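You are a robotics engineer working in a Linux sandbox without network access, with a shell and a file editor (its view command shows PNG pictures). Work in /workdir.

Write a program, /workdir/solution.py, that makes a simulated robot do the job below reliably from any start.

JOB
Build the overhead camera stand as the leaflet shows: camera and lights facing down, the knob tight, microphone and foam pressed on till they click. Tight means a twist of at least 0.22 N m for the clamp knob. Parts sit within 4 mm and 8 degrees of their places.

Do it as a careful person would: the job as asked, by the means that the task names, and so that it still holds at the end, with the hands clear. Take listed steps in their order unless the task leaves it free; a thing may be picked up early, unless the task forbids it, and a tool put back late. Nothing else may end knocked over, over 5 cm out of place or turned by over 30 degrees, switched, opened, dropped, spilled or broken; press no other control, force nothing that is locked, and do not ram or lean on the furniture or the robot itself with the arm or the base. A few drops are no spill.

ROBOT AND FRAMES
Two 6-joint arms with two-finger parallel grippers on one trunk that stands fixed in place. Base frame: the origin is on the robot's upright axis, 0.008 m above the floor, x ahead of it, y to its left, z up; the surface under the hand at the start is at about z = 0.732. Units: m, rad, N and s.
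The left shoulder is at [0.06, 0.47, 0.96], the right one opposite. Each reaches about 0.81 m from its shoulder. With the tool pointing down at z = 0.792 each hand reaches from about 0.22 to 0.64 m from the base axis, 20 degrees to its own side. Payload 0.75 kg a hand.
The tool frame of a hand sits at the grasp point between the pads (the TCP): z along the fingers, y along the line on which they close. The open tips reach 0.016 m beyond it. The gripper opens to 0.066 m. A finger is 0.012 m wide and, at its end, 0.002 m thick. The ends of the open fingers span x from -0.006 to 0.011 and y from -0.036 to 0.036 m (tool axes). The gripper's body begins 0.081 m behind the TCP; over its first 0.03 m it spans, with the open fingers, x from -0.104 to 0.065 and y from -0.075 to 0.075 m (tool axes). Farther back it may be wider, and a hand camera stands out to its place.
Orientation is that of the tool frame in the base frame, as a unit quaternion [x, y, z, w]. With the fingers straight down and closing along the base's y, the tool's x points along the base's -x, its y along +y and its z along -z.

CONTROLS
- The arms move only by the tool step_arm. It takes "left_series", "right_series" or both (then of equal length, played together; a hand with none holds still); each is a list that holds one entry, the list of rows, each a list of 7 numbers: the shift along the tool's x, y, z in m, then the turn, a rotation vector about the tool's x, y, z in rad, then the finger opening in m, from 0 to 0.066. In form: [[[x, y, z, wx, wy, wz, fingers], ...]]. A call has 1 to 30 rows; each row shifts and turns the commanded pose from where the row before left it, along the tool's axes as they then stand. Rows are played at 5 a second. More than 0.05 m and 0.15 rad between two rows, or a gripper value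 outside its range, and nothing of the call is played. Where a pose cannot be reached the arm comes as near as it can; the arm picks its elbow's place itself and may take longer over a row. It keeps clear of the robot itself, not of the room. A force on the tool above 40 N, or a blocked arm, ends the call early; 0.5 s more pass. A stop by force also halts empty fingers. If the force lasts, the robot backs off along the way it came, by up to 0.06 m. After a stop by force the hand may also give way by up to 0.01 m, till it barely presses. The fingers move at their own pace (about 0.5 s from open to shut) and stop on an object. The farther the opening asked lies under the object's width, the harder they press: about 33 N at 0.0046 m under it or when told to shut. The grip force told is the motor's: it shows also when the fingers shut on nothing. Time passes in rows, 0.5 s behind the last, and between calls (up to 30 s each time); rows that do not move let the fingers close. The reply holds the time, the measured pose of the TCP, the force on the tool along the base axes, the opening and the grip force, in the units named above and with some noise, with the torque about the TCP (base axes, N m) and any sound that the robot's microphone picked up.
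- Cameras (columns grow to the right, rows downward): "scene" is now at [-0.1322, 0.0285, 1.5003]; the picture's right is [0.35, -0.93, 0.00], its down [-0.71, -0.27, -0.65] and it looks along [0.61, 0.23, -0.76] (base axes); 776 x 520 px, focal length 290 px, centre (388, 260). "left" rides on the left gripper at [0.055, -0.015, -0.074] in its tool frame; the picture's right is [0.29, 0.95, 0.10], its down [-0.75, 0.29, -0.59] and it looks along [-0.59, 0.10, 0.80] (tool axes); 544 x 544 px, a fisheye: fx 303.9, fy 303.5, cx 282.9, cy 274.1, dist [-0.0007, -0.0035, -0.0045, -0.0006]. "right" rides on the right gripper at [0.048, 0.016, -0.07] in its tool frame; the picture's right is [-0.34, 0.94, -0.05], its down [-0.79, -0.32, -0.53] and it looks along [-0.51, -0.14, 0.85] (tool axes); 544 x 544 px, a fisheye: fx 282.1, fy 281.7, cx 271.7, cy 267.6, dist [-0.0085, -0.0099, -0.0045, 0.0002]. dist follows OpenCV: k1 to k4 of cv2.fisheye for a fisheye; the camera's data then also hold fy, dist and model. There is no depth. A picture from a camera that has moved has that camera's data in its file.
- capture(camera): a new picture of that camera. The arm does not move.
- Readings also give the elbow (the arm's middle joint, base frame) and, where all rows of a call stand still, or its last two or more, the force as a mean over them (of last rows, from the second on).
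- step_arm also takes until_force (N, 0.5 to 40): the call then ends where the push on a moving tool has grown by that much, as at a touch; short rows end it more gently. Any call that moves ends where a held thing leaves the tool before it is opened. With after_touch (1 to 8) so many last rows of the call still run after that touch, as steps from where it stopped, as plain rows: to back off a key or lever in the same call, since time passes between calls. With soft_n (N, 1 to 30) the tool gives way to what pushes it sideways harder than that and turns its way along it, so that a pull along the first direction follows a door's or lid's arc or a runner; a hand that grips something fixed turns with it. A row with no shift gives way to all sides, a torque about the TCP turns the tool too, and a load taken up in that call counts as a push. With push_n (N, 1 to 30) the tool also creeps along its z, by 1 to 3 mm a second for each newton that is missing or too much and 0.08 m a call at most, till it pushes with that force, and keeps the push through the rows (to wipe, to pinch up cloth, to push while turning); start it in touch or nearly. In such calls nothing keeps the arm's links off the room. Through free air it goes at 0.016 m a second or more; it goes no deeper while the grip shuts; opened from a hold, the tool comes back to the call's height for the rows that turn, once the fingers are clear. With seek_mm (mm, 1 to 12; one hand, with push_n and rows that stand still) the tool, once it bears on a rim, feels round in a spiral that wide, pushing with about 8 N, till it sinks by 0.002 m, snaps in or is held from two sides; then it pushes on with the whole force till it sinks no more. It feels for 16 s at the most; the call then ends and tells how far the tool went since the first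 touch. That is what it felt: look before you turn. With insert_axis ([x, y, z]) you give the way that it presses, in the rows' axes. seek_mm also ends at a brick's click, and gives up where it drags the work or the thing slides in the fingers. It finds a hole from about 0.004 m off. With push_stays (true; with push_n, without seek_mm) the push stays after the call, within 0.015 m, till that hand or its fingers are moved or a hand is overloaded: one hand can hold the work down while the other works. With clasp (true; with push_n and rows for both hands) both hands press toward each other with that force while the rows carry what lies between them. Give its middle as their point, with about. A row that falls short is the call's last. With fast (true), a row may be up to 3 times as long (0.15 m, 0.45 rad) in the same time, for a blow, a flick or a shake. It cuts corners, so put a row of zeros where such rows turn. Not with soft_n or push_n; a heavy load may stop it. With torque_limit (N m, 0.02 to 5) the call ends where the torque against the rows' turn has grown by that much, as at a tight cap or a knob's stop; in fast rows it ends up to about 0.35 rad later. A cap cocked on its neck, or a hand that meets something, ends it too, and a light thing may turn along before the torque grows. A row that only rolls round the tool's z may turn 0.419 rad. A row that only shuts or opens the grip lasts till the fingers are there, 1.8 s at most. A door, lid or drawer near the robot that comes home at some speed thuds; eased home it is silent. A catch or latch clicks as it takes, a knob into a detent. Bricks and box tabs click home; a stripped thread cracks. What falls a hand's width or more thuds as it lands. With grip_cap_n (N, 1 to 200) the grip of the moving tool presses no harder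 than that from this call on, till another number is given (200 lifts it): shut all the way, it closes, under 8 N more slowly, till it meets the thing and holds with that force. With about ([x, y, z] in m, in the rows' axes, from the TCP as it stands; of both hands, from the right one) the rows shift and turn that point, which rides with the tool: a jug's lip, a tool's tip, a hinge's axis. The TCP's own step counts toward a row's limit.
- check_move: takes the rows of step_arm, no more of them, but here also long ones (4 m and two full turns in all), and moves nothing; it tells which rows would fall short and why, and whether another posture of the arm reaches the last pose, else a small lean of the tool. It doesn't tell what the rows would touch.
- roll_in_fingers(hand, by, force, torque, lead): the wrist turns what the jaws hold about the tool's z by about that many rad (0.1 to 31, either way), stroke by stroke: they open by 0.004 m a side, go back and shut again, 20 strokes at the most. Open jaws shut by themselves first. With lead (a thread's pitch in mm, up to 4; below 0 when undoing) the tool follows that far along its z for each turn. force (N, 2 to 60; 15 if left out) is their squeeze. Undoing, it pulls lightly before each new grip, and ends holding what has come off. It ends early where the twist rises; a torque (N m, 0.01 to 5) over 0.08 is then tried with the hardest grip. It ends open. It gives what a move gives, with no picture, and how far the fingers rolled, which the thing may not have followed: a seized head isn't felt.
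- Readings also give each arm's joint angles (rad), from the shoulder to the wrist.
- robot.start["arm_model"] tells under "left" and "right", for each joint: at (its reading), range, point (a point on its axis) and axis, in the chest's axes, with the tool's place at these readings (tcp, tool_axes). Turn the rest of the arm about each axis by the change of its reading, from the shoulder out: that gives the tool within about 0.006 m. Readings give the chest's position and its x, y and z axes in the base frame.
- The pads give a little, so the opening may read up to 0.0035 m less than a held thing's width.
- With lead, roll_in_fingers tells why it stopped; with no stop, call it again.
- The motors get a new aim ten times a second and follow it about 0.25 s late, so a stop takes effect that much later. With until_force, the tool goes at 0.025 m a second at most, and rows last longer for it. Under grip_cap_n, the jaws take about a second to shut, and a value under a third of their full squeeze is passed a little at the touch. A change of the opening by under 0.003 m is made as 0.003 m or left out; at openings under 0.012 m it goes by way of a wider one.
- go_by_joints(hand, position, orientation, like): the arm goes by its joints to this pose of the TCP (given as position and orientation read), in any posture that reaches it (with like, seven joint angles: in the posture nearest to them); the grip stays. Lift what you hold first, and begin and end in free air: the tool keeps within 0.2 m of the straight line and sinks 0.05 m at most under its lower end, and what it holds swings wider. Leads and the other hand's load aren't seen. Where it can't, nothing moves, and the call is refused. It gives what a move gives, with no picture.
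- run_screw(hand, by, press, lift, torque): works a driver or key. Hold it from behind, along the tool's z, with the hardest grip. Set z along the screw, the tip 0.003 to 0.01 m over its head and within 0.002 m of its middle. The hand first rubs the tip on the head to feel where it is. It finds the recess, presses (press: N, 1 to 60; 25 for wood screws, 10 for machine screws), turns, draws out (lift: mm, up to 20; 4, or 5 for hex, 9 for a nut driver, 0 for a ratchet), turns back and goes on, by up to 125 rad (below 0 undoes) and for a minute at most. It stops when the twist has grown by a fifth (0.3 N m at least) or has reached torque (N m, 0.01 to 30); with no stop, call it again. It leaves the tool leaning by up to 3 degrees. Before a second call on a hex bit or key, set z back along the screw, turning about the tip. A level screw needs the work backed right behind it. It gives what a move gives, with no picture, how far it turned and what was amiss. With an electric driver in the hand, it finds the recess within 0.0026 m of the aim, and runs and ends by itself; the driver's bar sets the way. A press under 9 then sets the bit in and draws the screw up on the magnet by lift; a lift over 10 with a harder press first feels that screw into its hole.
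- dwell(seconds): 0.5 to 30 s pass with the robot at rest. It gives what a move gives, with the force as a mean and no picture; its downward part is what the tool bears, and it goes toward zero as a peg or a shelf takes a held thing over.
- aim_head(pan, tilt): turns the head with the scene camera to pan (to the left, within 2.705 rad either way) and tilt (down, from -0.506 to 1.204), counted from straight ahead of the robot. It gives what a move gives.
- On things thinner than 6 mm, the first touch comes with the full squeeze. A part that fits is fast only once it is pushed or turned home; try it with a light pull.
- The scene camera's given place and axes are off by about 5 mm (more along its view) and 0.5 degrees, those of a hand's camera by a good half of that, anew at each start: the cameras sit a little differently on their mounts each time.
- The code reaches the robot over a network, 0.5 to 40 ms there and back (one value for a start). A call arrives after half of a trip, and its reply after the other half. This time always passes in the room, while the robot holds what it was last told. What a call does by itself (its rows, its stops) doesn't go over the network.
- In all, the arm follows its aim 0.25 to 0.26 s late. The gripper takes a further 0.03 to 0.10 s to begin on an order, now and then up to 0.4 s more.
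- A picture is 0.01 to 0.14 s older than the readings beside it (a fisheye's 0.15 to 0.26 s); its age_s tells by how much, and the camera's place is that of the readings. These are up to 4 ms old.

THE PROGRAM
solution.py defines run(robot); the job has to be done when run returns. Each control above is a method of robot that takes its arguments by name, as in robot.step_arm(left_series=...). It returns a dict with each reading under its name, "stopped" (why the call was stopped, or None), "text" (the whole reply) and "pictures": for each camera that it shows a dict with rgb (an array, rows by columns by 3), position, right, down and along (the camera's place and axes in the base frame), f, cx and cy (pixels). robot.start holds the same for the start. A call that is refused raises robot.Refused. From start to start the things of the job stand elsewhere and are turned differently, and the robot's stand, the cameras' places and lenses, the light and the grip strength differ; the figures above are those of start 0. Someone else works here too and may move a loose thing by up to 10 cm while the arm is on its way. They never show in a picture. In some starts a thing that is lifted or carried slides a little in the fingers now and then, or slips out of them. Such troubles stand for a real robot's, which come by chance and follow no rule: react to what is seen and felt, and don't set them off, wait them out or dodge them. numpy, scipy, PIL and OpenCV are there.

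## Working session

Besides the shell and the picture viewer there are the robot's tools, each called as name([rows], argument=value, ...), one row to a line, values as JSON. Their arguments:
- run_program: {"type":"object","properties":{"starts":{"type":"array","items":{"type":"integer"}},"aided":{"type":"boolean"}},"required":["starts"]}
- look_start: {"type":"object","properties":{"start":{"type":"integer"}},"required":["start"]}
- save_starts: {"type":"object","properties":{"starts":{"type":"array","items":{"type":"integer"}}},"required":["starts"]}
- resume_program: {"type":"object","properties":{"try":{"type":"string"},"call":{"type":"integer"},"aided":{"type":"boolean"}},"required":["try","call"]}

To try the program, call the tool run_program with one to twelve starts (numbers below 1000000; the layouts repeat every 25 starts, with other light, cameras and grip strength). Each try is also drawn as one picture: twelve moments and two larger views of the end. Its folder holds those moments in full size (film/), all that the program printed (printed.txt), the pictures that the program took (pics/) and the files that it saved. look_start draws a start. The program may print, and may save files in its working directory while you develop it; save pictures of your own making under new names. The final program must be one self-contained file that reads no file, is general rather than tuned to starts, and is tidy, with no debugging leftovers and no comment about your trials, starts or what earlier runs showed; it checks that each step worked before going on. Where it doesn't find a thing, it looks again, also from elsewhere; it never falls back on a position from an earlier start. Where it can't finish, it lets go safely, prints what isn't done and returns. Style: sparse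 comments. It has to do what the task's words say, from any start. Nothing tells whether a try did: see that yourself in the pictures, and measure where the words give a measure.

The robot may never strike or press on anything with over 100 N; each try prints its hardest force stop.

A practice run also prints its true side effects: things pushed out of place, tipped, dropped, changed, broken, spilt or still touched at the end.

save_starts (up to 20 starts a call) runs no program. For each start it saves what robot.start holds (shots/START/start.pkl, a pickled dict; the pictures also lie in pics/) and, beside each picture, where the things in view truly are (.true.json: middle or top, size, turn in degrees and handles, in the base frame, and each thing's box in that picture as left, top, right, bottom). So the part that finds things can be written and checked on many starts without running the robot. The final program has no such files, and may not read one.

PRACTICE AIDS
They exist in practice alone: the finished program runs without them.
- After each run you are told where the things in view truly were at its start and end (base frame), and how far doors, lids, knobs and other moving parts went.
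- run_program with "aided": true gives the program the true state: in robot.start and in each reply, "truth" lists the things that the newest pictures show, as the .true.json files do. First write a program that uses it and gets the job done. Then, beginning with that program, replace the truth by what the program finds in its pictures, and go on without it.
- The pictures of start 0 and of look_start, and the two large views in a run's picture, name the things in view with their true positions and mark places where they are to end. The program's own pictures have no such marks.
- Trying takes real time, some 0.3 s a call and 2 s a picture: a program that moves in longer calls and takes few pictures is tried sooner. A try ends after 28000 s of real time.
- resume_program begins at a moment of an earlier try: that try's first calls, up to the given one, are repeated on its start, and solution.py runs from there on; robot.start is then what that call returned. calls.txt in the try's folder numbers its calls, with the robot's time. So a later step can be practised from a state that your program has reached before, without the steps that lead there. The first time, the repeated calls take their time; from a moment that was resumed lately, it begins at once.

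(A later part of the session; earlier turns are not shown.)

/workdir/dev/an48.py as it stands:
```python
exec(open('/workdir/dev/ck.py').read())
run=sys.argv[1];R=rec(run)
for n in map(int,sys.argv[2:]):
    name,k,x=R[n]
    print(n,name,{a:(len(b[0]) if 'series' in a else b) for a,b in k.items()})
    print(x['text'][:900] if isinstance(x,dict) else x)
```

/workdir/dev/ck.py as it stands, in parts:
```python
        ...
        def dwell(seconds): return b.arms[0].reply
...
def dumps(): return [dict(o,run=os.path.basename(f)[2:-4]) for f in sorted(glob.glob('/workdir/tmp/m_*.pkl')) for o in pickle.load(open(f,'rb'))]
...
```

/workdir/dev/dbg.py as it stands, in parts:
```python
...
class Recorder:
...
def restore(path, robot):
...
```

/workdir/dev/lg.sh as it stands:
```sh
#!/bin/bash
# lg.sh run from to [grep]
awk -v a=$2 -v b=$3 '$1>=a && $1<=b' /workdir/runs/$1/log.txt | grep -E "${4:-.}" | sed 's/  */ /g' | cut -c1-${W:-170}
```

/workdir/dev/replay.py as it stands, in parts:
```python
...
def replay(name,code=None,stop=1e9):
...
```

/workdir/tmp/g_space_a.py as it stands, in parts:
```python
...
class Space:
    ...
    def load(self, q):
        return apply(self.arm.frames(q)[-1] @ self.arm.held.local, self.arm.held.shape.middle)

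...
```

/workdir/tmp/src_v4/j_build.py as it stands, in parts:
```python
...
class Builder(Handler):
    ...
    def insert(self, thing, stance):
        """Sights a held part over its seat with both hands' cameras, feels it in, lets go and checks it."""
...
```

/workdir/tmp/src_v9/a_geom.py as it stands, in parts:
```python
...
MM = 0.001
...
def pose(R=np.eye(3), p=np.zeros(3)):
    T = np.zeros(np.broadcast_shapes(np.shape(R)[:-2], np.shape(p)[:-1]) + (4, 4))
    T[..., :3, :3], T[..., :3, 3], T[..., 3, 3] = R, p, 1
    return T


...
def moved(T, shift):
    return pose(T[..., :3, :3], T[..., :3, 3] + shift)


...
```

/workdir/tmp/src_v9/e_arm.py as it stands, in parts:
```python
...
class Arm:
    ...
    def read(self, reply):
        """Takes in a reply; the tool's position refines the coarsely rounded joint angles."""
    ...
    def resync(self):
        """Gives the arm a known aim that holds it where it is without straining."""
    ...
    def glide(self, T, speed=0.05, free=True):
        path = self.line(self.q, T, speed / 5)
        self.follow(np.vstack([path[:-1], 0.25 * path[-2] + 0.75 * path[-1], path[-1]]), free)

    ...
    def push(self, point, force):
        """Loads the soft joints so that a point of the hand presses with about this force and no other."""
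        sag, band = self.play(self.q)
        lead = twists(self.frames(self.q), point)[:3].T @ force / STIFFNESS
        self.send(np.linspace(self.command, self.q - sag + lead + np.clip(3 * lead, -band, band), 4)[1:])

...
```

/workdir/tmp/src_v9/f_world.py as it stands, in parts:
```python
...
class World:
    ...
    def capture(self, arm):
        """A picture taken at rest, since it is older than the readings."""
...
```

```bash
cd /workdir && for r in runs/03[1-6]_*; do [ -f $r/log.txt ] || continue; echo -n "$(basename $r): "; awk '/===== microphone/{m=1} /===== foam/{m=0} m && / press /{last=$0; n++} m && /TROUBLE/{t++} END{gsub(/  +/," ",last); print t+0, n, last}' $r/log.txt | cut -c1-140; done
```

```text
031_start77: 0 4 1437 r press 18 [3.4 -2.4 35.4] F [1.3 3.9 18.9] w 16.0 snap
031_start78: 0 3 1410 r press 14 [0.2 0.0 23.5] F [-1.2 -0.8 16.8] w 15.8 snap
031_start79: 1 3 1383 r press 14 [0.7 -2.3 36.3] F [1.6 3.3 17.9] w 15.9 snap
031_start82: 0 3 1215 l press 14 [1.4 -0.8 25.7] F [1.6 -4.0 19.9] w 15.6 snap
031_start86: 0 4 1300 r press 18 [3.9 -0.5 30.6] F [3.2 7.4 16.9] w 16.4 snap
031_start89: 1 9 1308 l press 22 [3.4 -1.5 20.4] F [4.1 -4.3 22.7] w 16.2 snap
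031_start90: 0 2 1286 r press 10 [0.8 -0.3 18.5] F [0.1 0.9 13.8] w 16.3 snap
031_start91: 0 3 1186 r press 14 [1.0 -1.3 22.1] F [-2.0 -2.3 19.8] w 15.9 snap
031_start92: 0 3 1400 r press 14 [2.1 -0.3 15.2] F [-1.5 0.9 15.1] w 15.8 snap
031_start93: 0 3 1155 r press 14 [1.4 -0.4 17.3] F [0.7 1.6 16.0] w 15.8 snap
031_start98: 2 2 1409 r press 10 [1.3 -0.5 16.6] F [-0.6 -1.4 13.7] w 16.2 snap
031_start99: 0 3 1119 r press 14 [1.0 -0.5 22.8] F [2.0 1.9 15.2] w 15.6 snap
032_start100: 1 3 1053 r press 14 [0.6 -0.2 31.6] F [-2.3 1.0 16.8] w 16.2 snap
032_start101: 0 4 1478 r press 18 [0.3 -2.0 67.4] F [-0.5 -3.9 22.5] w 15.8 snap
032_start105: 0 2 1499 r press 10 [0.5 -0.5 8.0] F [0.9 1.6 12.7] w 14.9 snap
032_start106: 4 20 1970 l press 18 [1.9 -2.1 41.6] F [6.5 -7.0 19.1] w 16.0 snap
032_start108: 0 5 1235 r press 22 [3.6 -1.6 76.1] F [3.2 6.4 23.0] w 16.7 snap
032_start109: 0  
032_start110: 0 4 1126 r press 18 [2.7 -0.6 49.2] F [4.7 4.8 20.9] w 15.5 snap
032_start113: 0 3 1347 r press 14 [1.0 -0.4 18.9] F [2.5 3.5 16.4] w 16.4 snap
032_start119: 0  
032_start120: 0 4 1922 r press 18 [2.9 -3.3 43.0] F [4.9 4.1 18.3] w 16.3 snap
032_start121: 0  
032_start122: 0 4 1238 r press 18 [2.5 -2.6 10.6] F [2.7 4.8 18.4] w 15.9 snap
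034_start106: 0 3 1575 r press 14 [1.0 -1.6 30.7] F [-2.0 -1.7 19.0] w 15.5 snap
035_start103: 1 8 1550 r press 18 [4.0 -0.3 19.1] F [4.7 6.0 18.0] w 10.4 snap
035_start107: 0 3 1401 l press 14 [1.3 -0.5 13.6] F [-0.3 0.2 21.3] w 15.7 snap
035_start109: 0 3 1419 r press 14 [0.8 -0.7 28.8] F [-1.4 -1.2 18.7] w 15.6 snap
035_start113: 0 2 1257 r press 10 [0.2 0.5 7.4] F [-0.2 1.1 14.2] w 16.0 snap
035_start119: 0 2 1495 r press 10 [0.5 0.0 17.9] F [-2.6 -0.4 15.0] w 15.7 snap
035_start120: 0  
035_start121: 0  
035_start124: 0 3 1151 r press 14 [1.0 -0.5 24.5] F [1.0 0.9 15.3] w 16.3 snap
035_start89: 1 10 1523 l press 22 [5.0 -2.9 40.2] F [2.1 -0.5 20.0] w 10.5 snap
035_start93: 0  
035_start97: 0 2 1184 r press 10 [0.9 -0.8 12.8] F [3.5 4.6 13.2] w 15.6 snap
036_start125: 0 5 1021 r press 22 [3.2 -1.1 41.9] F [3.6 11.0 22.2] w 16.3 snap
036_start126: 0 3 1497 r press 14 [0.9 -1.9 27.6] F [2.8 5.2 19.6] w 15.4 snap
036_start127: 0 3 1311 r press 14 [3.2 -0.6 13.2] F [1.0 1.4 14.2] w 15.9 snap
036_start129: 0 2 1222 r press 10 [0.5 -1.2 9.0] F [-0.6 0.5 14.2] w 16.4 snap
036_start130: 10 38 1799 r press 14 [1.5 -1.1 44.9] F [-0.8 0.3 18.7] w 9.8 snap
036_start133: 0 4 1488 r press 18 [2.5 -1.2 49.2] F [0.7 4.0 20.0] w 16.3 snap
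036_start135: 0 2 1151 r press 10 [0.784 0.145 1.288] F [1.8 1.9 12.5] w 15.6 snap
036_start137: 0 3 1080 r press 14 [1.9 0.0 38.0] F [2.3 4.6 17.0] w 16.2 snap
036_start143: 0  
036_start145: 0 4 1584 r press 18 [2.3 -1.5 44.4] F [8.4 9.2 20.7] w 16.5 snap
036_start146: 0  
036_start148: 0 2 1244 r press 10 [0.1 -0.6 3.3] F [-0.4 0.8 13.6] w 16.3 snap
```

```bash
cd /workdir && W=200 dev/lg.sh 036_start143 940 1070 | grep -v -E 'track|board|see |rival' | head -90; sed -n '1040,1066p' runs/036_start143/calls.txt | cut -c1-200; cat dev/dbg.py
```

```text
940 entered 1.5 2.9 0.7
941 r h 1.0 [-0.1 0.2 -1.8 0.8 2.9 -2.2] F [-1.2 -2.9 -2.1] w 37.7 
942 r h -1.0 [-0.7 -0.4 -2.3 -5.2 -0.5 4.0] F [1.000 0.400 0.300] w 37.7 
943 r h -1.7 [1.1 -1.3 -1.7 -6.8 -2.4 2.2] F [1.1 2.5 2.2] w 37.7 
944 r h -3.7 [0.3 -0.3 -3.7 -7.2 4.9 -5.7] F [-2.6 -3.0 3.0] w 37.7 
945 r h -6.2 [1.2 -1.4 -6.0 -9.9 3.3 -5.1] F [-0.8 -0.2 1.9] w 37.7 
947 entered 1.6 0.2 0.9
953 misfit camera 0.9 0.1 0.7
953 misfit camera 0.9 0.1 0.7
953 ===== first light t 1532 cpu 196
964 misfit first light 321.3 -152.3 0.9
964 plan first light ((left [0.315 0.373 0.741] lean 0 w 39 0.1) (left [0.430 0.074 0.896] lean 1 w 39 0.2))
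975 l at part [0.5 -0.2 0.0 0.3 -2.1 -0.3] F [-1.8 0.9 -0.1] w 52.9 
976 l closed 38.53 F [-0.300 0.300 0.800] w 36.3 
979 in hand vs plan [0.5 -0.1 0.5 -1.7 0.8 5.1]
979 plan first light ((left [0.430 0.074 0.896] lean 1 w 39 0.3))
996 l over 9.2 [0.000 0.000 0.000] [0.0 -0.1 1.4 -0.1 -3.9 1.0] F [1.9 -3.4 -0.7] w 36.3 
997 l h 5.7 [-0.4 -0.5 -2.2 -3.3 -0.1 -1.8] F [5.9 -4.7 0.5] w 36.3 
998 l h 3.7 [0.2 -0.1 -1.7 -0.5 -0.3 4.5] F [5.7 -5.6 -0.4] w 36.3 
1000 entered 0.4 5.0 0.1
1001 l h 1.0 [0.8 -0.0 -0.7 1.4 -1.2 -0.1] F [-0.1 -0.1 2.0] w 36.3 
1002 l h -1.3 [0.6 -0.0 -1.1 -1.2 -1.0 0.5] F [0.300 0.200 1.100] w 36.3 
1003 l h -3.3 [0.3 0.9 -2.6 3.4 0.5 2.3] F [1.3 -2.4 7.7] w 36.3 
1005 entered 0.9 -1.0 0.3
1011 misfit first light 0.6 0.2 0.5
1011 misfit first light 0.6 0.2 0.5
1011 ===== second light t 1621 cpu 210
1024 misfit second light 273.7 -157.0 0.7
1024 plan second light ((left [0.417 0.502 0.741] lean 0 w 39 0) (left [0.421 0.227 0.896] lean 1 w 39 0.2))
1034 l at part [0.1 -0.0 -0.5 5.4 -4.6 0.2] F [0.500 -0.100 -0.600] w 52.9 
1035 l closed 38.53 F [-0.100 0.200 0.300] w 36.1 
1038 in hand vs plan [0.8 -0.2 -0.0 -1.5 -10.1 3.7]
1038 plan second light ((left [0.421 0.227 0.896] lean 1 w 39 0.2))
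1052 l over 9.2 [0.000 0.000 0.000] [0.2 0.2 -1.4 0.7 -1.0 -0.5] F [3.9 -2.0 -0.1] w 36.1 
1053 l h 8.5 [1.0 -1.4 1.2 -4.6 -0.8 1.7] F [-0.700 0.900 1.000] w 36.1 
1054 l h 5.5 [-0.5 0.3 -1.6 2.5 6.1 1.2] F [0.1 1.3 3.6] w 36.1 
1055 l h 3.5 [0.8 0.1 0.9 1.9 0.3 0.1] F [0.400 0.200 0.300] w 36.1 
1057 entered 0.8 2.4 0.4
1058 l h 1.0 [0.4 -0.1 0.9 3.5 -2.0 -4.2] F [-3.4 2.2 -0.6] w 36.1 
1059 l h -1.7 [-0.4 -0.1 -1.2 1.3 3.6 -1.0] F [-1.0 1.3 5.8] w 36.1 
1060 EVENT thud None
1061 entered 0.5 -0.7 0.4
1064 EVENT thud, thud None
1067 misfit second light 0.6 -0.2 0.3
1067 misfit second light 0.6 -0.2 0.3
1040 1678.2 s step_arm
1041 1679.0 s go_by_joints
1042 1680.0 s dwell
1043 1680.0 s capture
1044 1681.7 s step_arm
1045 1683.0 s step_arm
1046 1689.6 s step_arm
1047 1690.4 s go_by_joints
1048 1691.5 s step_arm
1049 1692.5 s dwell
1050 1692.5 s capture
1051 1693.0 s capture
1052 1694.6 s step_arm
1053 1695.7 s step_arm
1054 1696.9 s step_arm
1055 1698.0 s step_arm
1056 1699.0 s dwell
1057 1699.0 s capture
1058 1700.5 s step_arm
1059 1701.6 s step_arm
1060 1702.6 s dwell
1061 1702.6 s capture
1062 1703.8 s step_arm
1063 1704.9 s step_arm
1064 1706.8 s step_arm
1065 1707.9 s dwell
1066 1707.9 s capture


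# ---- development only
import pickle, time, os, sys
cv2.setNumThreads(1)
np.set_printoptions(suppress=True, linewidth=200, precision=3)
_n = [0]; _lf = []; _clock = [0, 0]
def _draw(v, items, size=400, crop=True):
    im = (255 * (v.image[..., ::-1].clip(0, 255) / 255.) ** .7).astype('u1')
    al = np.vstack(list(items) + [np.zeros((0, 2))])
    if crop and len(al): c = (al.min(0) + al.max(0)) / 2; r = (al.max(0) - al.min(0)).max() / 2 + 35
    else: c = np.array(im.shape[1::-1]) / 2; r = c.max()
    z = size / 2 / r
    im = cv2.warpAffine(im, np.array([[z, 0, size / 2 - z * c[0]], [0, z, size / 2 - z * c[1]]]), (size, size), flags=cv2.INTER_CUBIC)
    for u in (al - c) * z + size / 2: cv2.circle(im, (int(u[0] * 16), int(u[1] * 16)), 8, (0, 255, 0), -1, cv2.LINE_AA, 4)
    return im
def _save(v, items, tag, **k):
    os.makedirs('dbg', exist_ok=True); _n[0] += 1
    im = _draw(v, items, **k); cv2.putText(im, '%d %s' % (_n[0], tag), (4, 16), 0, .55, (0, 255, 255), 1, cv2.LINE_AA)
    cv2.imwrite('dbg/%04d.jpg' % _n[0], im); return _n[0]
def _f(x):
    if isinstance(x, np.ndarray): return '[' + ' '.join(('%.3f' if abs(x).max() < 1.3 and len(x) < 4 else '%.1f') % y for y in x.ravel()) + ']'
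    if isinstance(x, (list, tuple)): return '(' + ' '.join(map(_f, x)) + ')'
    return '%.4g' % x if isinstance(x, (float, np.floating)) else str(x)
def log(*a):
    if not _lf: _lf.append(open('log.txt', 'w'))
    print(_clock[0], *map(_f, a), file=_lf[0], flush=True)
def log_match(w, v, th, m, tag, good):
    if m.count < 6: return
    n = _save(v, [v.edges(th.shape, m.M)[1]], '%s %s %.2f' % (v.camera.name[0], th.name, m.score))
    log('    see', n, v.camera.name[0], th.name, tag, 'ok' if good else 'BAD', '%.2f n%d s%.0f' % (m.score, m.count, m.surprise),
        gap(inv(v.pose) @ th.pose @ pose(p=th.shape.middle), m.M @ pose(p=th.shape.middle)) * 1000 if th.known else '')
def log_view(v, things, tag):
    v.blockers = []; log('    view', _save(v, [v.edges(t.shape, inv(v.pose) @ t.pose)[1] for t in things], tag, size=700), tag)
def log_arm(a, tag, *rest):
    log('  ', a.name[0], tag, *rest, 'F', a.force * 1.0, 'w %.1f' % (a.width * 1000), a.reply.get('heard', ''))
class Recorder:
    def __init__(s, robot):
        s._r = robot; s.start = robot.start; s.Refused = robot.Refused; s._f = open('rec.pkl', 'wb'); s._put('start', {}, robot.start)
    def _put(s, name, k, r):
        if isinstance(r, dict): r = dict(r, pictures={c: {a: b for a, b in p.items() if a != 'rgb'} for c, p in r.get('pictures', {}).items()})
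        pickle.dump((name, k, r), s._f); s._f.flush()
    def __getattr__(s, name):
        def call(**k):
            _clock[0] += 1
            if _clock[0] > 2700: log('CAP'); raise SystemError('call cap')
            try: r = getattr(s._r, name)(**k)
            except s.Refused as e: s._put(name, k, str(e)); log('REFUSED', name, e); raise
            s._put(name, k, r); _clock[1] = r.get('time_s', _clock[1])
            if r.get('heard') or r.get('stopped'): log('EVENT', r.get('heard'), r.get('stopped'))
            for a in ('left', 'right'):
                if norm(r.get(a + '_wrist_force', 0)) > 18: log('FORCE', a, r[a + '_wrist_force'])
            return r
        return call
class _P(pickle.Pickler):
    def persistent_id(s, o):
        if isinstance(o, Recorder): return 'robot'
        if isinstance(o, Kind): return 'K' + [n for n in KIT if KIT[n] is o][0]
        if isinstance(o, type) and globals().get(o.__name__) is o and o.__module__ == Kind.__module__: return 'C' + o.__name__
def log_checkpoint(b, tag):
    os.makedirs('ck', exist_ok=True); _P(open('ck/%d.pkl' % _clock[0], 'wb')).dump(b)
    log('=====', tag, 't %.0f cpu %.0f' % (_clock[1], time.process_time()))
def restore(path, robot):
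    class U(pickle.Unpickler):
        def persistent_load(s, i): return robot if i == 'robot' else KIT[i[1:]] if i[0] == 'K' else globals()[i[1:]]
    b = U(open(path, 'rb')).load(); b.world.redraw(); b.world.rest = None
    for a in b.arms: a.signs = np.array([-a.side, 1, 1, -a.side, 1, -a.side])
    for t in b.parts: t.__dict__.pop('rests', None)
    if not hasattr(b.world, 'room'): b.world.board = b.board; b.world.room = [DECK]
    _clock[0] = int(os.path.basename(path)[:-4]); return b
```

```bash
cd /workdir && cat mk.sh && python3 - <<'E'
import json,glob
print(json.dumps(json.load(open(glob.glob('shots/0/pics/*scene.true.json')[0])))[:900])
E
cat > dev/exp1.py <<'E'
def run(robot):
    r = Recorder(robot)
    b = restore('/workdir/runs/036_start143/ck/1011.pkl', r)
    arm = b.arms[0]
    rep = r.dwell(seconds=0.5)
    for a in b.arms: a.read(rep)
    arm.opening = 0
    def show(tag):
        t = r.capture(camera='scene')['truth']
        t = t if isinstance(t, list) else sum((v if isinstance(v, list) else [v] for v in t.values()), [])
        print(tag, 'F', arm.force, arm.reply.get('heard'), 'z %.1f' % (arm.pose[2, 3] * 1000), [(x['name'][-8:], x.get('middle'), x.get('turn')) for x in t if any(k in x['name'] for k in ('light', 'yoke', 'puck'))])
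    show('start')
    arm.resync(); show('resync')
    for f in (2, 4, 6, 8, 11):
        arm.push(arm.pinch, -f * Z); show('push %d' % f)
E
./mk.sh dev/exp1.py
```

```text
#!/bin/bash
cd /workdir; cat src/[a-z]_*.py dev/dbg.py "$@" > solution.py; python3 -m py_compile solution.py
{"time_s": 0.0, "things": [{"name": "stand base", "centre": [0.346, 0.091, 0.772], "size": [0.195, 0.176, 0.066], "yaw": -92.0, "tilt": 1, "foot_top_z": [0.737, 0.807], "box": [387, 272, 467, 341]}, {"name": "post", "centre": [0.531, 0.058, 0.75], "size": [0.02, 0.02, 0.218], "yaw": -45.0, "tilt": 90, "foot_top_z": [0.74, 0.759], "box": [422, 253, 486, 276]}, {"name": "lamp yoke", "centre": [0.506, 0.28, 0.756], "size": [0.199, 0.108, 0.021], "yaw": -124.0, "tilt": 3, "foot_top_z": [0.74, 0.773], "box": [360, 232, 410, 278]}, {"name": "spacer block", "centre": [0.634, 0.101, 0.739], "size": [0.027, 0.027, 0.014], "yaw": -54.0, "tilt": 0, "foot_top_z": [0.732, 0.746], "box": [442, 237, 452, 246]}, {"name": "boom", "centre": [0.399, -0.083, 0.762], "size": [0.064, 0.189, 0.031], "yaw": -93.0, "tilt": 0, "foot_top_z": [0.747, 0.778], "box": [471, 281, 500, 338]}, {"name": "washer", "centre"
```

```bash
cd /workdir && python3 - <<'E'
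import json,glob
print([t['name'] for t in json.load(open(glob.glob('shots/0/pics/*scene.true.json')[0]))['things']])
E
grep -n "truth" -r dev/*.py | head -5
cat > dev/exp1.py <<'E'
def truth_of(rep):
    t = rep['truth']
    if isinstance(t, dict): t = t.get('things') or sum((v['things'] if isinstance(v, dict) else v for v in t.values()), [])
    return t
def run(robot):
    r = Recorder(robot)
    b = restore('/workdir/runs/036_start143/ck/1011.pkl', r)
    arm = b.arms[0]
    rep = r.dwell(seconds=0.5)
    for a in b.arms: a.read(rep)
    arm.opening = 0
    def show(tag):
        rep = r.capture(camera='scene'); r.capture(camera='right')
        try: s = [(x['name'][-8:], x.get('centre'), x.get('yaw'), x.get('tilt')) for x in truth_of(rep) if any(k in x['name'] for k in ('light', 'yoke', 'puck', 'boom', 'post', 'base'))]
        except Exception as e: s = repr(rep.get('truth'))[:1500]
        print(tag, 'F', arm.force, arm.reply.get('heard'), 'z %.1f' % (arm.pose[2, 3] * 1000), s)
    show('start')
    arm.resync(); show('resync')
    for f in (2, 4, 6, 8, 11):
        arm.push(arm.pinch, -f * Z); show('push %d' % f)
E
./mk.sh dev/exp1.py
```

```text
['stand base', 'post', 'lamp yoke', 'spacer block', 'boom', 'washer', 'counterweight', 'camera', 'puck light', 'puck light', 'spare battery', 'clamp knob', 'microphone', 'foam windshield', 'painting t-shirt']
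dev/an25.py:4:    b=truth_builder(st);r=[]
dev/an26.py:3:    b=truth_builder(st)
dev/an54.py:5:    b=truth_builder(st);w=b.world
dev/an60.py:16:    b=truth_builder(st)
dev/an63.py:3:b=truth_builder(11);w=b.world
```

resume_program(try="036_start143", call=1058, aided=true)

```text
start 143: the program ran to its end; ended at 1708 s after 21 calls; force stops 0; side effects: stand lamp0 is still touched; picture: runs/037_start143/film.png
truly, at the start (base frame, m): stand base middle [0.442, 0.152, 0.775], turned -86.0 degrees; post middle [0.578, 0.149, 0.752], turned -79.0 degrees; lamp yoke middle [0.564, 0.509, 0.753], turned -71.0 degrees; spacer block middle [0.31, -0.052, 0.741], turned -92.0 degrees; boom middle [0.472, -0.015, 0.765], turned 86.0 degrees; washer middle [0.432, 0.38, 0.751], turned -82.0 degrees; counterweight middle [0.415, 0.3, 0.751], turned -67.0 degrees; camera middle [0.489, -0.105, 0.756], turned -131.0 degrees; puck light middle [0.417, 0.502, 0.756], turned -162.0 degrees; puck light middle [0.316, 0.373, 0.756], turned 8.0 degrees; spare battery middle [0.628, -0.078, 0.751], turned 34.0 degrees; clamp knob middle [0.336, 0.519, 0.752], turned -113.0 degrees; microphone middle [0.656, -0.266, 0.743], turned -167.0 degrees; foam windshield middle [0.377, -0.132, 0.754], turned -143.0 degrees; camera stand board middle [0.483, 0.161, 0.743], turned -85.0 degrees; camera stand leaflet middle [0.768, 0.093, 0.858], turned -87.0 degrees
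truly, at the end (base frame, m): stand base middle [0.442, 0.152, 0.775], turned -86.0 degrees; post middle [0.5, 0.157, 0.861], turned -86.0 degrees; lamp yoke middle [0.46, 0.154, 0.909], turned -86.0 degrees; spacer block middle [0.499, 0.157, 0.926], turned 3.0 degrees; boom middle [0.473, 0.156, 0.948], turned -87.0 degrees; washer middle [0.5, 0.157, 0.956], turned 126.0 degrees; counterweight middle [0.552, 0.161, 0.95], turned 26.0 degrees; camera middle [0.402, 0.153, 0.948], turned -87.0 degrees; puck light middle [0.422, 0.229, 0.909], turned -54.0 degrees; puck light middle [0.432, 0.075, 0.91], turned 146.0 degrees; spare battery middle [0.506, 0.096, 0.764], turned 94.0 degrees; clamp knob middle [0.499, 0.158, 0.967], turned -163.0 degrees; microphone middle [0.656, -0.266, 0.743], turned -167.0 degrees; foam windshield middle [0.376, -0.132, 0.754], turned -143.0 degrees; camera stand board middle [0.482, 0.161, 0.743], turned -85.0 degrees; camera stand leaflet middle [0.768, 0.093, 0.858], turned -87.0 degrees
start F [-4.1  2.2 -1. ] None z 925.9 [('and base', [0.442, 0.152, 0.775], -86.0, 0), ('post', [0.5, 0.156, 0.861], -86.0, 0), ('amp yoke', [0.46, 0.153, 0.909], -86.0, 0), ('boom', [0.474, 0.154, 0.948], -87.0, 0), ('ck light', [0.423, 0.228, 0.91], -54.0, 0), ('ck light', [0.433, 0.074, 0.909], 146.0, 0)]
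resync F [ 1.8 -1.5  0.1] None z 926.1 [('and base', [0.442, 0.152, 0.775], -86.0, 0), ('post', [0.5, 0.156, 0.861], -86.0, 0), ('amp yoke', [0.46, 0.153, 0.909], -86.0, 0), ('boom', [0.474, 0.154, 0.948], -87.0, 0), ('ck light', [0.423, 0.228, 0.91], -54.0, 0), ('ck light', [0.433, 0.074, 0.909], 146.0, 0)]
push 2 F [ 1.9 -1.6  1.2] None z 925.8 [('and base', [0.442, 0.152, 0.775], -86.0, 0), ('post', [0.5, 0.156, 0.861], -86.0, 0), ('amp yoke', [0.46, 0.153, 0.909], -86.0, 0), ('boom', [0.474, 0.155, 0.948], -87.0, 0), ('ck light', [0.423, 0.228, 0.909], -54.0, 0), ('ck light', [0.433, 0.074, 0.909], 146.0, 0)]
push 4 F [ 1.9 -0.1  3.2] None z 925.6 [('and base', [0.442, 0.152, 0.775], -86.0, 0), ('post', [0.5, 0.156, 0.861], -86.0, 1), ('amp yoke', [0.46, 0.154, 0.909], -86.0, 1), ('boom', [0.474, 0.155, 0.948], -87.0, 1), ('ck light', [0.422, 0.228, 0.909], -54.0, 1), ('ck light', [0.433, 0.074, 0.91], 146.0, 1)]
push 6 F [1.2 0.1 4.6] None z 925.2 [('and base', [0.442, 0.152, 0.775], -86.0, 0), ('post', [0.5, 0.156, 0.861], -86.0, 1), ('amp yoke', [0.46, 0.154, 0.909], -86.0, 1), ('boom', [0.474, 0.155, 0.948], -87.0, 1), ('ck light', [0.422, 0.229, 0.909], -54.0, 0), ('ck light', [0.432, 0.075, 0.91], 146.0, 1)]
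push 8 F [ 3.2 -0.5  9.6] None z 925.0 [('and base', [0.442, 0.152, 0.775], -86.0, 0), ('post', [0.5, 0.157, 0.861], -86.0, 1), ('amp yoke', [0.46, 0.154, 0.909], -86.0, 1), ('boom', [0.473, 0.156, 0.948], -87.0, 1), ('ck light', [0.422, 0.229, 0.909], -54.0, 0), ('ck light', [0.432, 0.075, 0.91], 146.0, 1)]
push 11 F [ 4.2 -1.5 11.7] None z 924.9 [('and base', [0.442, 0.152, 0.775], -86.0, 0), ('post', [0.5, 0.157, 0.861], -86.0, 1), ('amp yoke', [0.46, 0.154, 0.909], -86.0, 1), ('boom', [0.473, 0.156, 0.948], -87.0, 1), ('ck light', [0.422, 0.229, 0.909], -54.0, 0), ('ck light', [0.432, 0.075, 0.91], 146.0, 1)]
```

```bash
cd /workdir && python3 dev/an48.py 036_start143 1059 1060 | cut -c1-1200; cat > dev/exp1.py <<'E'
def truth_of(rep):
    t = rep['truth']
    if isinstance(t, dict): t = t.get('things') or sum((v['things'] if isinstance(v, dict) else v for v in t.values()), [])
    return t
def run(robot):
    r = Recorder(robot)
    b = restore('/workdir/runs/036_start143/ck/1011.pkl', r)
    arm = b.arms[0]
    rep = r.dwell(seconds=0.5)
    for a in b.arms: a.read(rep)
    arm.opening = 0
    def show(tag):
        rep = r.capture(camera='scene')
        s = [(x['name'][-4:], x.get('centre'), x.get('yaw'), x.get('tilt')) for x in truth_of(rep) if any(k in x['name'] for k in ('light', 'boom'))]
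        print(tag, 'F', arm.force, arm.reply.get('heard'), 'z %.1f' % (arm.pose[2, 3] * 1000), s)
    arm.resync(); T = arm.pose
    rng = np.random.default_rng(0)
    for k in range(14):
        side = np.r_[rng.normal(size=2) * 0.7 * MM, 0]
        arm.glide(moved(T, 3 * MM * Z + side), 0.03, free=False)
        arm.glide(moved(T, -(2 + k % 3) * MM * Z - side), 0.03, free=False); show('land')
E
./mk.sh dev/exp1.py
```

```text
1059 step_arm {'left_series': 3}
time_s: 1701.6
left_position: [0.4235, 0.2295, 0.9256]
left_orientation: [-0.592, 0.806, -0.012, 0.01]
left_wrist_force: [-1.0, 1.3, 5.8]
left_ft_torque: [-0.09, 0.04, 0.04]
left_width: 0.0361
left_grip_force: 32.0
left_joint angles: [0.59, 0.309, 0.0, 1.611, -0.012, 1.192, 1.859]
left_elbow: [0.1833, 0.388, 1.228]
right_position: [0.3101, 0.1764, 0.9669]
right_orientation: [0.085, 0.89, 0.359, 0.267]
right_wrist_force: [-1.0, -1.9, -0.1]
right_ft_torque: [0.05, -0.01, 0.03]
right_width: 0.0658
right_grip_force: 0.0
right_joint angles: [1.306, 0.764, 0.0, 0.967, -0.649, 0.642, 1.868]
right_elbow: [0.126, -0.228, 1.1349]
left joints allow a turn about the tool's z of: [4.887, -1.047]
chest position: [-0.0003, -0.0002, 0.96]
chest axes: [[1.0, 0.0, 0.0001], [0.0, 1.0, 0.0], [-0.0001, 0.0, 1.0]]
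head pan, tilt: [0.0, 0.899]
1060 dwell {'seconds': 0.5}
time_s: 1702.6
left_position: [0.4235, 0.2297, 0.9253]
left_orientation: [-0.591, 0.807, -0.011, 0.011]
left_wrist_force: [0.1, 0.9, 3.6]
left_mean force: [-0.4, 0.93, 4.36]
left_ft_torque: [0.02, 0.05, 0.04]
left_width: 0.0361
left_grip_force: 32.7
left_joint angles: [0.59, 0.309, 0.0, 1.611, -0.014, 1.192, 1.859]
left_elbow: [0.1833, 0.388, 1.228]
right_position: [0.3101, 0.1764, 0.9669]
right_orientation: [0.085, 0.89, 0.359, 0.267]
right_wrist_force: [0.0, -1.3, -0.1]
right_mean force: [-0.46, -1.61, -0.65]
right_ft_torque: [0.07, -0.03, 0.02]
right_width: 0.0658
right_grip_force: 0.0
right_joint angles: [1.306, 0.764, 0.0, 0.967, -0.649, 0.642, 1.868]
right_elbow: [0.126, -0.228, 1.1349]
chest position: [-0.0002, -0.0002, 0.96]
chest axes: [[1.0, 0.0, 0.0], [0.0, 1.0, 0.0], [0.0, 0.0, 1.0]]
head pan, tilt: [0.0, 0.899]
heard: thud
```

resume_program(try="036_start143", call=1058, aided=true)

```text
start 143: the program ran to its end; ended at 1736 s after 44 calls; force stops 0; side effects: stand lamp0 is still touched; picture: runs/038_start143/film.png
truly, at the start (base frame, m): stand base middle [0.442, 0.152, 0.775], turned -86.0 degrees; post middle [0.578, 0.149, 0.752], turned -79.0 degrees; lamp yoke middle [0.564, 0.509, 0.753], turned -71.0 degrees; spacer block middle [0.31, -0.052, 0.741], turned -92.0 degrees; boom middle [0.472, -0.015, 0.765], turned 86.0 degrees; washer middle [0.432, 0.38, 0.751], turned -82.0 degrees; counterweight middle [0.415, 0.3, 0.751], turned -67.0 degrees; camera middle [0.489, -0.105, 0.756], turned -131.0 degrees; puck light middle [0.417, 0.502, 0.756], turned -162.0 degrees; puck light middle [0.316, 0.373, 0.756], turned 8.0 degrees; spare battery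 middle [0.628, -0.078, 0.751], turned 34.0 degrees; clamp knob middle [0.336, 0.519, 0.752], turned -113.0 degrees; microphone middle [0.656, -0.266, 0.743], turned -167.0 degrees; foam windshield middle [0.377, -0.132, 0.754], turned -143.0 degrees; camera stand board middle [0.483, 0.161, 0.743], turned -85.0 degrees; camera stand leaflet middle [0.768, 0.093, 0.858], turned -87.0 degrees
truly, at the end (base frame, m): stand base middle [0.442, 0.152, 0.775], turned -86.0 degrees; post middle [0.5, 0.156, 0.861], turned -86.0 degrees; lamp yoke middle [0.46, 0.153, 0.909], turned -86.0 degrees; spacer block middle [0.5, 0.156, 0.926], turned 3.0 degrees; boom middle [0.474, 0.154, 0.948], turned -87.0 degrees; washer middle [0.5, 0.155, 0.956], turned 126.0 degrees; counterweight middle [0.553, 0.159, 0.95], turned 26.0 degrees; camera middle [0.403, 0.151, 0.948], turned -87.0 degrees; puck light middle [0.423, 0.228, 0.909], turned -54.0 degrees; puck light middle [0.433, 0.074, 0.909], turned 146.0 degrees; clamp knob middle [0.5, 0.156, 0.967], turned -163.0 degrees; microphone middle [0.656, -0.266, 0.743], turned -167.0 degrees; foam windshield middle [0.376, -0.132, 0.754], turned -143.0 degrees; camera stand board middle [0.482, 0.161, 0.743], turned -85.0 degrees; camera stand leaflet middle [0.768, 0.093, 0.858], turned -87.0 degrees
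land F [1.1 1.  5.5] None z 925.8 [('boom', [0.474, 0.154, 0.948], -87.0, 1), ('ight', [0.423, 0.228, 0.909], -54.0, 1), ('ight', [0.433, 0.074, 0.909], 146.0, 1)]
land F [-0.2  0.5  3.9] None z 925.6 [('boom', [0.474, 0.154, 0.948], -87.0, 0), ('ight', [0.423, 0.228, 0.909], -54.0, 0), ('ight', [0.433, 0.074, 0.909], 146.0, 0)]
land F [-0.4  0.6  3.6] None z 925.6 [('boom', [0.474, 0.155, 0.948], -87.0, 1), ('ight', [0.423, 0.228, 0.909], -54.0, 1), ('ight', [0.433, 0.074, 0.909], 146.0, 1)]
land F [0.7 0.  2.1] None z 925.8 [('boom', [0.474, 0.155, 0.948], -87.0, 0), ('ight', [0.423, 0.228, 0.909], -54.0, 0), ('ight', [0.433, 0.074, 0.909], 146.0, 0)]
land F [-0.2  0.4  2.7] None z 925.6 [('boom', [0.474, 0.155, 0.948], -87.0, 0), ('ight', [0.423, 0.229, 0.909], -54.0, 0), ('ight', [0.433, 0.074, 0.909], 146.0, 0)]
land F [ 0.8 -0.3  3.4] None z 925.4 [('boom', [0.474, 0.155, 0.948], -87.0, 1), ('ight', [0.423, 0.228, 0.909], -54.0, 1), ('ight', [0.433, 0.074, 0.909], 146.0, 1)]
land F [-4.2  1.3 -0.8] None z 926.4 [('boom', [0.474, 0.154, 0.948], -87.0, 0), ('ight', [0.424, 0.228, 0.91], -54.0, 0), ('ight', [0.433, 0.074, 0.909], 146.0, 0)]
land F [-1.4  1.   3.3] None z 925.8 [('boom', [0.474, 0.154, 0.948], -87.0, 0), ('ight', [0.423, 0.228, 0.909], -54.0, 0), ('ight', [0.433, 0.074, 0.909], 146.0, 0)]
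land F [0.3 0.  3.2] None z 925.6 [('boom', [0.474, 0.155, 0.948], -87.0, 1), ('ight', [0.423, 0.228, 0.909], -54.0, 1), ('ight', [0.433, 0.074, 0.909], 146.0, 1)]
land F [0.4 0.3 2.6] None z 925.9 [('boom', [0.474, 0.154, 0.948], -87.0, 0), ('ight', [0.423, 0.227, 0.91], -54.0, 0), ('ight', [0.433, 0.074, 0.909], 146.0, 0)]
land F [0.6 0.1 3.3] None z 925.8 [('boom', [0.474, 0.154, 0.948], -87.0, 0), ('ight', [0.423, 0.228, 0.909], -54.0, 1), ('ight', [0.433, 0.074, 0.909], 146.0, 0)]
land F [-2.   1.5  4.3] None z 925.6 [('boom', [0.474, 0.155, 0.948], -87.0, 1), ('ight', [0.423, 0.228, 0.909], -54.0, 1), ('ight', [0.433, 0.074, 0.909], 146.0, 1)]
land F [1.1 0.  1.5] None z 925.8 [('boom', [0.474, 0.154, 0.948], -87.0, 0), ('ight', [0.422, 0.228, 0.91], -54.0, 0), ('ight', [0.433, 0.074, 0.909], 146.0, 0)]
land F [ 0.8 -1.4  2.3] None z 925.7 [('boom', [0.474, 0.154, 0.948], -87.0, 0), ('ight', [0.423, 0.228, 0.909], -54.0, 0), ('ight', [0.433, 0.074, 0.909], 146.0, 0)]
```

```bash
cd /workdir && cat > dev/exp1.py <<'E'
def truth_of(rep):
    t = rep['truth']
    if isinstance(t, dict): t = t.get('things') or sum((v['things'] if isinstance(v, dict) else v for v in t.values()), [])
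    return t
def run(robot):
    sys.path.insert(0,'/workdir/dev');import replay
    R = replay.load('/workdir/runs/036_start143')
    def show(tag):
        rep = robot.capture(camera='scene')
        s = [(x['name'][-4:], x.get('centre'), x.get('yaw'), x.get('tilt')) for x in truth_of(rep) if any(k in x['name'] for k in ('light', 'boom', 'post', 'yoke', 'base', 'weight', 'knob')) or x['name'] == 'camera']
        print(tag, rep['time_s'], s)
    print(R[1059][1])
    rep = robot.step_arm(**R[1059][1]); print(rep['left_wrist_force'], rep.get('heard'))
    for k in range(5):
        show(k); time.sleep(0.08)
E
./mk.sh dev/exp1.py
```

```text
(no output)
```

resume_program(try="036_start143", call=1058, aided=true)

```text
start 143: the program crashed; ended at 1702 s after 2 calls; force stops 0; side effects: stand lamp0 is still touched; picture: runs/039_start143/film.png
truly, at the start (base frame, m): stand base middle [0.442, 0.152, 0.775], turned -86.0 degrees; post middle [0.578, 0.149, 0.752], turned -79.0 degrees; lamp yoke middle [0.564, 0.509, 0.753], turned -71.0 degrees; spacer block middle [0.31, -0.052, 0.741], turned -92.0 degrees; boom middle [0.472, -0.015, 0.765], turned 86.0 degrees; washer middle [0.432, 0.38, 0.751], turned -82.0 degrees; counterweight middle [0.415, 0.3, 0.751], turned -67.0 degrees; camera middle [0.489, -0.105, 0.756], turned -131.0 degrees; puck light middle [0.417, 0.502, 0.756], turned -162.0 degrees; puck light middle [0.316, 0.373, 0.756], turned 8.0 degrees; spare battery middle [0.628, -0.078, 0.751], turned 34.0 degrees; clamp knob middle [0.336, 0.519, 0.752], turned -113.0 degrees; microphone middle [0.656, -0.266, 0.743], turned -167.0 degrees; foam windshield middle [0.377, -0.132, 0.754], turned -143.0 degrees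; camera stand board middle [0.483, 0.161, 0.743], turned -85.0 degrees; camera stand leaflet middle [0.768, 0.093, 0.858], turned -87.0 degrees
truly, at the end (base frame, m): stand base middle [0.442, 0.152, 0.775], turned -86.0 degrees; post middle [0.5, 0.156, 0.861], turned -86.0 degrees; lamp yoke middle [0.46, 0.153, 0.909], turned -86.0 degrees; spacer block middle [0.5, 0.156, 0.926], turned 3.0 degrees; boom middle [0.474, 0.155, 0.948], turned -87.0 degrees; washer middle [0.5, 0.156, 0.956], turned 126.0 degrees; counterweight middle [0.553, 0.159, 0.95], turned 26.0 degrees; camera middle [0.403, 0.152, 0.948], turned -87.0 degrees; puck light middle [0.423, 0.228, 0.909], turned -54.0 degrees; puck light middle [0.433, 0.074, 0.909], turned 146.0 degrees; clamp knob middle [0.499, 0.156, 0.967], turned -163.0 degrees; microphone middle [0.656, -0.266, 0.743], turned -167.0 degrees; foam windshield middle [0.377, -0.132, 0.754], turned -143.0 degrees; camera stand board middle [0.483, 0.161, 0.743], turned -85.0 degrees; camera stand leaflet middle [0.768, 0.093, 0.858], turned -87.0 degrees
{'left_series': [[[0.0027103815904429562, 0.004653245255451077, 0.003559550516252785, -0.006507456915864208, -0.0019695495967415985, 0.007572168619680408, 0.0], [0.0003321104790643403, 0.0003059419054354806, 0.0028026094404526303, -0.002475061112030468, -0.004235199620020892, 0.005518114626148243, 0.0], [1.7801283322349537e-05, -9.558436140350013e-05, 0.00045649940892533714, 0.0002162619917198837, -0.000953416806791187, 0.001096726150993556, 0.0]]]}
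[-1.3, 1.0, 4.4] None
Traceback (most recent call last):
  File "solution.py", line 2465, in run
    show(k); time.sleep(0.08)
    ~~~~^^^
  File "solution.py", line 2461, in show
    print(tag, rep['time_s'], s)
               ~~~^^^^^^^^^^
KeyError: 'time_s'
```

```bash
cd /workdir && cat > dev/exp1.py <<'E'
def truth_of(rep):
    t = rep['truth']
    if isinstance(t, dict): t = t.get('things') or sum((v['things'] if isinstance(v, dict) else v for v in t.values()), [])
    return t
def run(robot):
    sys.path.insert(0,'/workdir/dev');import replay
    R = replay.load('/workdir/runs/036_start143')
    def show(tag):
        rep = robot.capture(camera='scene')
        s = [(x['name'][-4:], x.get('centre'), x.get('yaw'), x.get('tilt')) for x in truth_of(rep) if any(k in x['name'] for k in ('light', 'boom', 'post', 'yoke', 'base', 'weight', 'knob')) or x['name'] == 'camera']
        print(tag, s)
    rep = robot.step_arm(**R[1059][1]); print(rep['left_wrist_force'], rep.get('heard'))
    rep = robot.dwell(seconds=1.5); print(rep['left_wrist_force'], rep.get('heard'))
    show(0)
    r = Recorder(robot)
    b = restore('/workdir/runs/036_start143/ck/1011.pkl', r)
    arm = b.arms[0]
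    for a in b.arms: a.read(rep)
    arm.opening = 0
    arm.glide(moved(arm.pose, 2 * MM * Z), 0.03, free=False) if 0 else None
    arm.resync(); T = arm.pose
    rng = np.random.default_rng(1); out = []
    for k in range(120):
        side = np.r_[rng.normal(size=2) * 0.7 * MM, 0]
        arm.glide(moved(T, 3 * MM * Z + side), 0.03, free=False)
        if arm.reply.get('heard'): break
        arm.glide(moved(T, -(2 + 2 * (k % 4)) * MM * Z - side), 0.03, free=False); out.append(arm.force[2].item())
        if arm.reply.get('heard'): break
    print(out, arm.reply.get('heard')); show(k)
E
./mk.sh dev/exp1.py
```

```text
(no output)
```

resume_program(try="036_start143", call=1058, aided=true)

```text
start 143: the program ran to its end; ended at 1720 s after 17 calls; force stops 0; side effects: stand lamp1 on the floor; stand lamp0 is still touched; picture: runs/040_start143/film.png
truly, at the start (base frame, m): stand base middle [0.442, 0.152, 0.775], turned -86.0 degrees; post middle [0.578, 0.149, 0.752], turned -79.0 degrees; lamp yoke middle [0.564, 0.509, 0.753], turned -71.0 degrees; spacer block middle [0.31, -0.052, 0.741], turned -92.0 degrees; boom middle [0.472, -0.015, 0.765], turned 86.0 degrees; washer middle [0.432, 0.38, 0.751], turned -82.0 degrees; counterweight middle [0.415, 0.3, 0.751], turned -67.0 degrees; camera middle [0.489, -0.105, 0.756], turned -131.0 degrees; puck light middle [0.417, 0.502, 0.756], turned -162.0 degrees; puck light middle [0.316, 0.373, 0.756], turned 8.0 degrees; spare battery middle [0.628, -0.078, 0.751], turned 34.0 degrees; clamp knob middle [0.336, 0.519, 0.752], turned -113.0 degrees; microphone middle [0.656, -0.266, 0.743], turned -167.0 degrees; foam windshield middle [0.377, -0.132, 0.754], turned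 -143.0 degrees; camera stand board middle [0.483, 0.161, 0.743], turned -85.0 degrees; camera stand leaflet middle [0.768, 0.093, 0.858], turned -87.0 degrees
truly, at the end (base frame, m): stand base middle [0.442, 0.152, 0.775], turned -86.0 degrees; post middle [0.501, 0.156, 0.861], turned -86.0 degrees; lamp yoke middle [0.46, 0.154, 0.909], turned -86.0 degrees; spacer block middle [0.5, 0.156, 0.926], turned 4.0 degrees; boom middle [0.474, 0.155, 0.948], turned -86.0 degrees; washer middle [0.5, 0.156, 0.956], turned 127.0 degrees; counterweight middle [0.553, 0.16, 0.95], turned 27.0 degrees; camera middle [0.404, 0.149, 0.948], turned -86.0 degrees; puck light middle [0.423, 0.228, 0.91], turned -54.0 degrees; puck light middle [0.113, 0.137, 0.536], turned -157.0 degrees; clamp knob middle [0.5, 0.157, 0.967], turned -162.0 degrees; microphone middle [0.656, -0.266, 0.743], turned -167.0 degrees; foam windshield middle [0.377, -0.132, 0.754], turned -143.0 degrees; camera stand board middle [0.483, 0.161, 0.743], turned -85.0 degrees; camera stand leaflet middle [0.768, 0.093, 0.858], turned -87.0 degrees
[-1.3, 1.0, 4.4] None
[0.0, 2.4, 3.3] None
0 [('base', [0.442, 0.152, 0.775], -86.0, 0), ('post', [0.5, 0.156, 0.861], -86.0, 1), ('yoke', [0.46, 0.153, 0.909], -86.0, 1), ('boom', [0.474, 0.155, 0.948], -87.0, 1), ('ight', [0.553, 0.159, 0.95], 26.0, 1), ('mera', [0.403, 0.152, 0.948], -87.0, 1), ('ight', [0.423, 0.228, 0.909], -54.0, 1), ('ight', [0.433, 0.074, 0.91], 146.0, 1), ('knob', [0.499, 0.156, 0.967], -163.0, 1)]
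[2.3, 8.8, 11.7, 11.4, 2.0, 4.4] thud
5 [('base', [0.442, 0.152, 0.775], -86.0, 0), ('post', [0.501, 0.156, 0.861], -86.0, 1), ('yoke', [0.46, 0.154, 0.909], -86.0, 1), ('boom', [0.474, 0.155, 0.948], -86.0, 1), ('ight', [0.553, 0.16, 0.95], 27.0, 1), ('mera', [0.404, 0.149, 0.948], -86.0, 1), ('ight', [0.423, 0.228, 0.91], -54.0, 2), ('ight', [0.12, 0.135, 0.559], -110.0, 88), ('knob', [0.5, 0.157, 0.967], -162.0, 1)]
```

```bash
cd /workdir && cat dev/ed.py && W=230 dev/lg.sh 036_start146 730 900 'TROUBLE|plan|=====|at part|closed' | head -50
```

```text
def ed(f,*pairs):
    p='/workdir/'+(f if '/' in f else 'src/'+f);s=open(p).read()
    for a,b in zip(pairs[::2],pairs[1::2]):
        assert s.count(a)==1,(f,s.count(a),a)
        s=s.replace(a,b)
    open(p,'w').write(s)
def between(f,a,b,new):
    p='/workdir/'+(f if '/' in f else 'src/'+f);s=open(p).read();assert s.count(a)==1,(f,s.count(a),a)
    i=s.index(a);j=s.index(b,i+1) if b else len(s)
    open(p,'w').write(s[:i]+new+s[j:])
736 ===== weight t 1136 cpu 97
747 plan weight ((left [0.272 0.127 0.761] lean 5 w 36 7) (left [0.496 0.088 0.961] lean 15 w 36 0.9))
748 TROUBLE no free way for the left arm
750 ===== weight t 1170 cpu 108
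759 plan weight ((left [0.276 0.126 0.744] lean 35 w 36 7.2) (left [0.496 0.087 0.944] lean 37 w 36 1.5))
773 TROUBLE the fingers don't get round the weight
776 ===== weight t 1209 cpu 116
785 plan weight ((left [0.273 0.127 0.738] lean 1 w 36 5.6) (left [0.554 0.177 0.746] lean 0 w 36 0) (left [0.554 0.177 0.746] lean 15 w 36 0.2) (left [0.496 0.087 0.944] lean 15 w 36 0.6))
786 TROUBLE no free way for the left arm
788 ===== weight t 1240 cpu 133
797 plan weight ((left [0.273 0.127 0.739] lean 1 w 36 5.6) (left [0.554 0.178 0.746] lean 0 w 36 0) (left [0.554 0.178 0.746] lean 23 w 36 0.6) (left [0.496 0.088 0.944] lean 23 w 36 1))
798 TROUBLE no free way for the left arm
800 ===== weight t 1272 cpu 151
809 plan weight ((left [0.273 0.127 0.738] lean 0 w 36 5.8) (left [0.554 0.177 0.746] lean 0 w 36 0) (left [0.554 0.177 0.746] lean 30 w 36 0.9) (left [0.495 0.088 0.944] lean 30 w 36 1.5))
810 TROUBLE no free way for the left arm
812 ===== weight t 1302 cpu 168
821 plan weight ((left [0.273 0.127 0.739] lean 1 w 36 5.7) (left [0.554 0.178 0.746] lean 0 w 36 0) (left [0.554 0.178 0.746] lean 32 w 36 1.1) (left [0.496 0.088 0.944] lean 32 w 36 1.5))
822 TROUBLE no free way for the left arm
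824 ===== weight t 1351 cpu 210
833 plan weight ((left [0.273 0.127 0.739] lean 1 w 36 5.8) (left [0.555 0.178 0.746] lean 0 w 36 0) (left [0.555 0.178 0.746] lean 35 w 36 1.3) (left [0.496 0.088 0.944] lean 35 w 36 1.5))
834 TROUBLE no free way for the left arm
836 ===== weight t 1400 cpu 248
845 plan weight ((left [0.273 0.127 0.756] lean 3 w 36 10.2) (left [0.554 0.177 0.764] lean 3 w 36 1) (left [0.554 0.177 0.746] lean 35 w 36 1.3) (left [0.496 0.088 0.944] lean 35 w 36 1.5))
846 TROUBLE no free way for the left arm
848 ===== weight t 1448 cpu 290
857 plan weight ((left [0.273 0.127 0.755] lean 3 w 36 9.6) (left [0.554 0.176 0.764] lean 3 w 36 1) (left [0.554 0.176 0.746] lean 35 w 36 1.3) (left [0.495 0.087 0.944] lean 35 w 36 1.5))
858 TROUBLE no free way for the left arm
860 ===== weight t 1496 cpu 329
869 plan weight ((left [0.273 0.127 0.739] lean 1 w 36 5.7) (left [0.554 0.177 0.746] lean 0 w 36 0) (left [0.554 0.177 0.746] lean 35 w 36 1.3) (left [0.495 0.088 0.944] lean 35 w 36 1.5))
870 TROUBLE no free way for the left arm
872 ===== weight t 1545 cpu 368
881 plan weight ((left [0.273 0.127 0.756] lean 3 w 36 11.2) (left [0.555 0.178 0.764] lean 3 w 36 1) (left [0.555 0.178 0.746] lean 35 w 36 1.3) (left [0.495 0.088 0.944] lean 35 w 36 1.5))
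882 TROUBLE no free way for the left arm
884 ===== weight t 1594 cpu 408
893 plan weight ((left [0.273 0.127 0.756] lean 3 w 36 11.1) (left [0.555 0.177 0.764] lean 3 w 36 1) (left [0.555 0.177 0.747] lean 35 w 36 1.3) (left [0.496 0.088 0.944] lean 35 w 36 1.5))
894 TROUBLE no free way for the left arm
896 ===== weight t 1642 cpu 448
```

```bash
cd /workdir && cat dev/pics.py; python3 dev/pics.py 520 036_start146 741 746 && echo ok
```

```text
exec(open('/workdir/dev/ck.py').read())
run=sys.argv[2];S=int(sys.argv[1]);N=list(map(int,sys.argv[3:]));b=ck(run,N[0])
mont([(255*(pic(b,run,n).rgb/255.)**.75).astype('u1') for n in N],(S,S),tags=N)
ok
```

```bash
cd /workdir && python3 dev/pics.py 480 036_start146 768 770 779 784 && ls runs/036_start146/film
```

```text
00_0s.png
01_42s.png
02_91s.png
03_151s.png
04_241s.png
05_388s.png
06_593s.png
07_732s.png
08_908s.png
09_1121s.png
10_1394s.png
11_1741s.png
```

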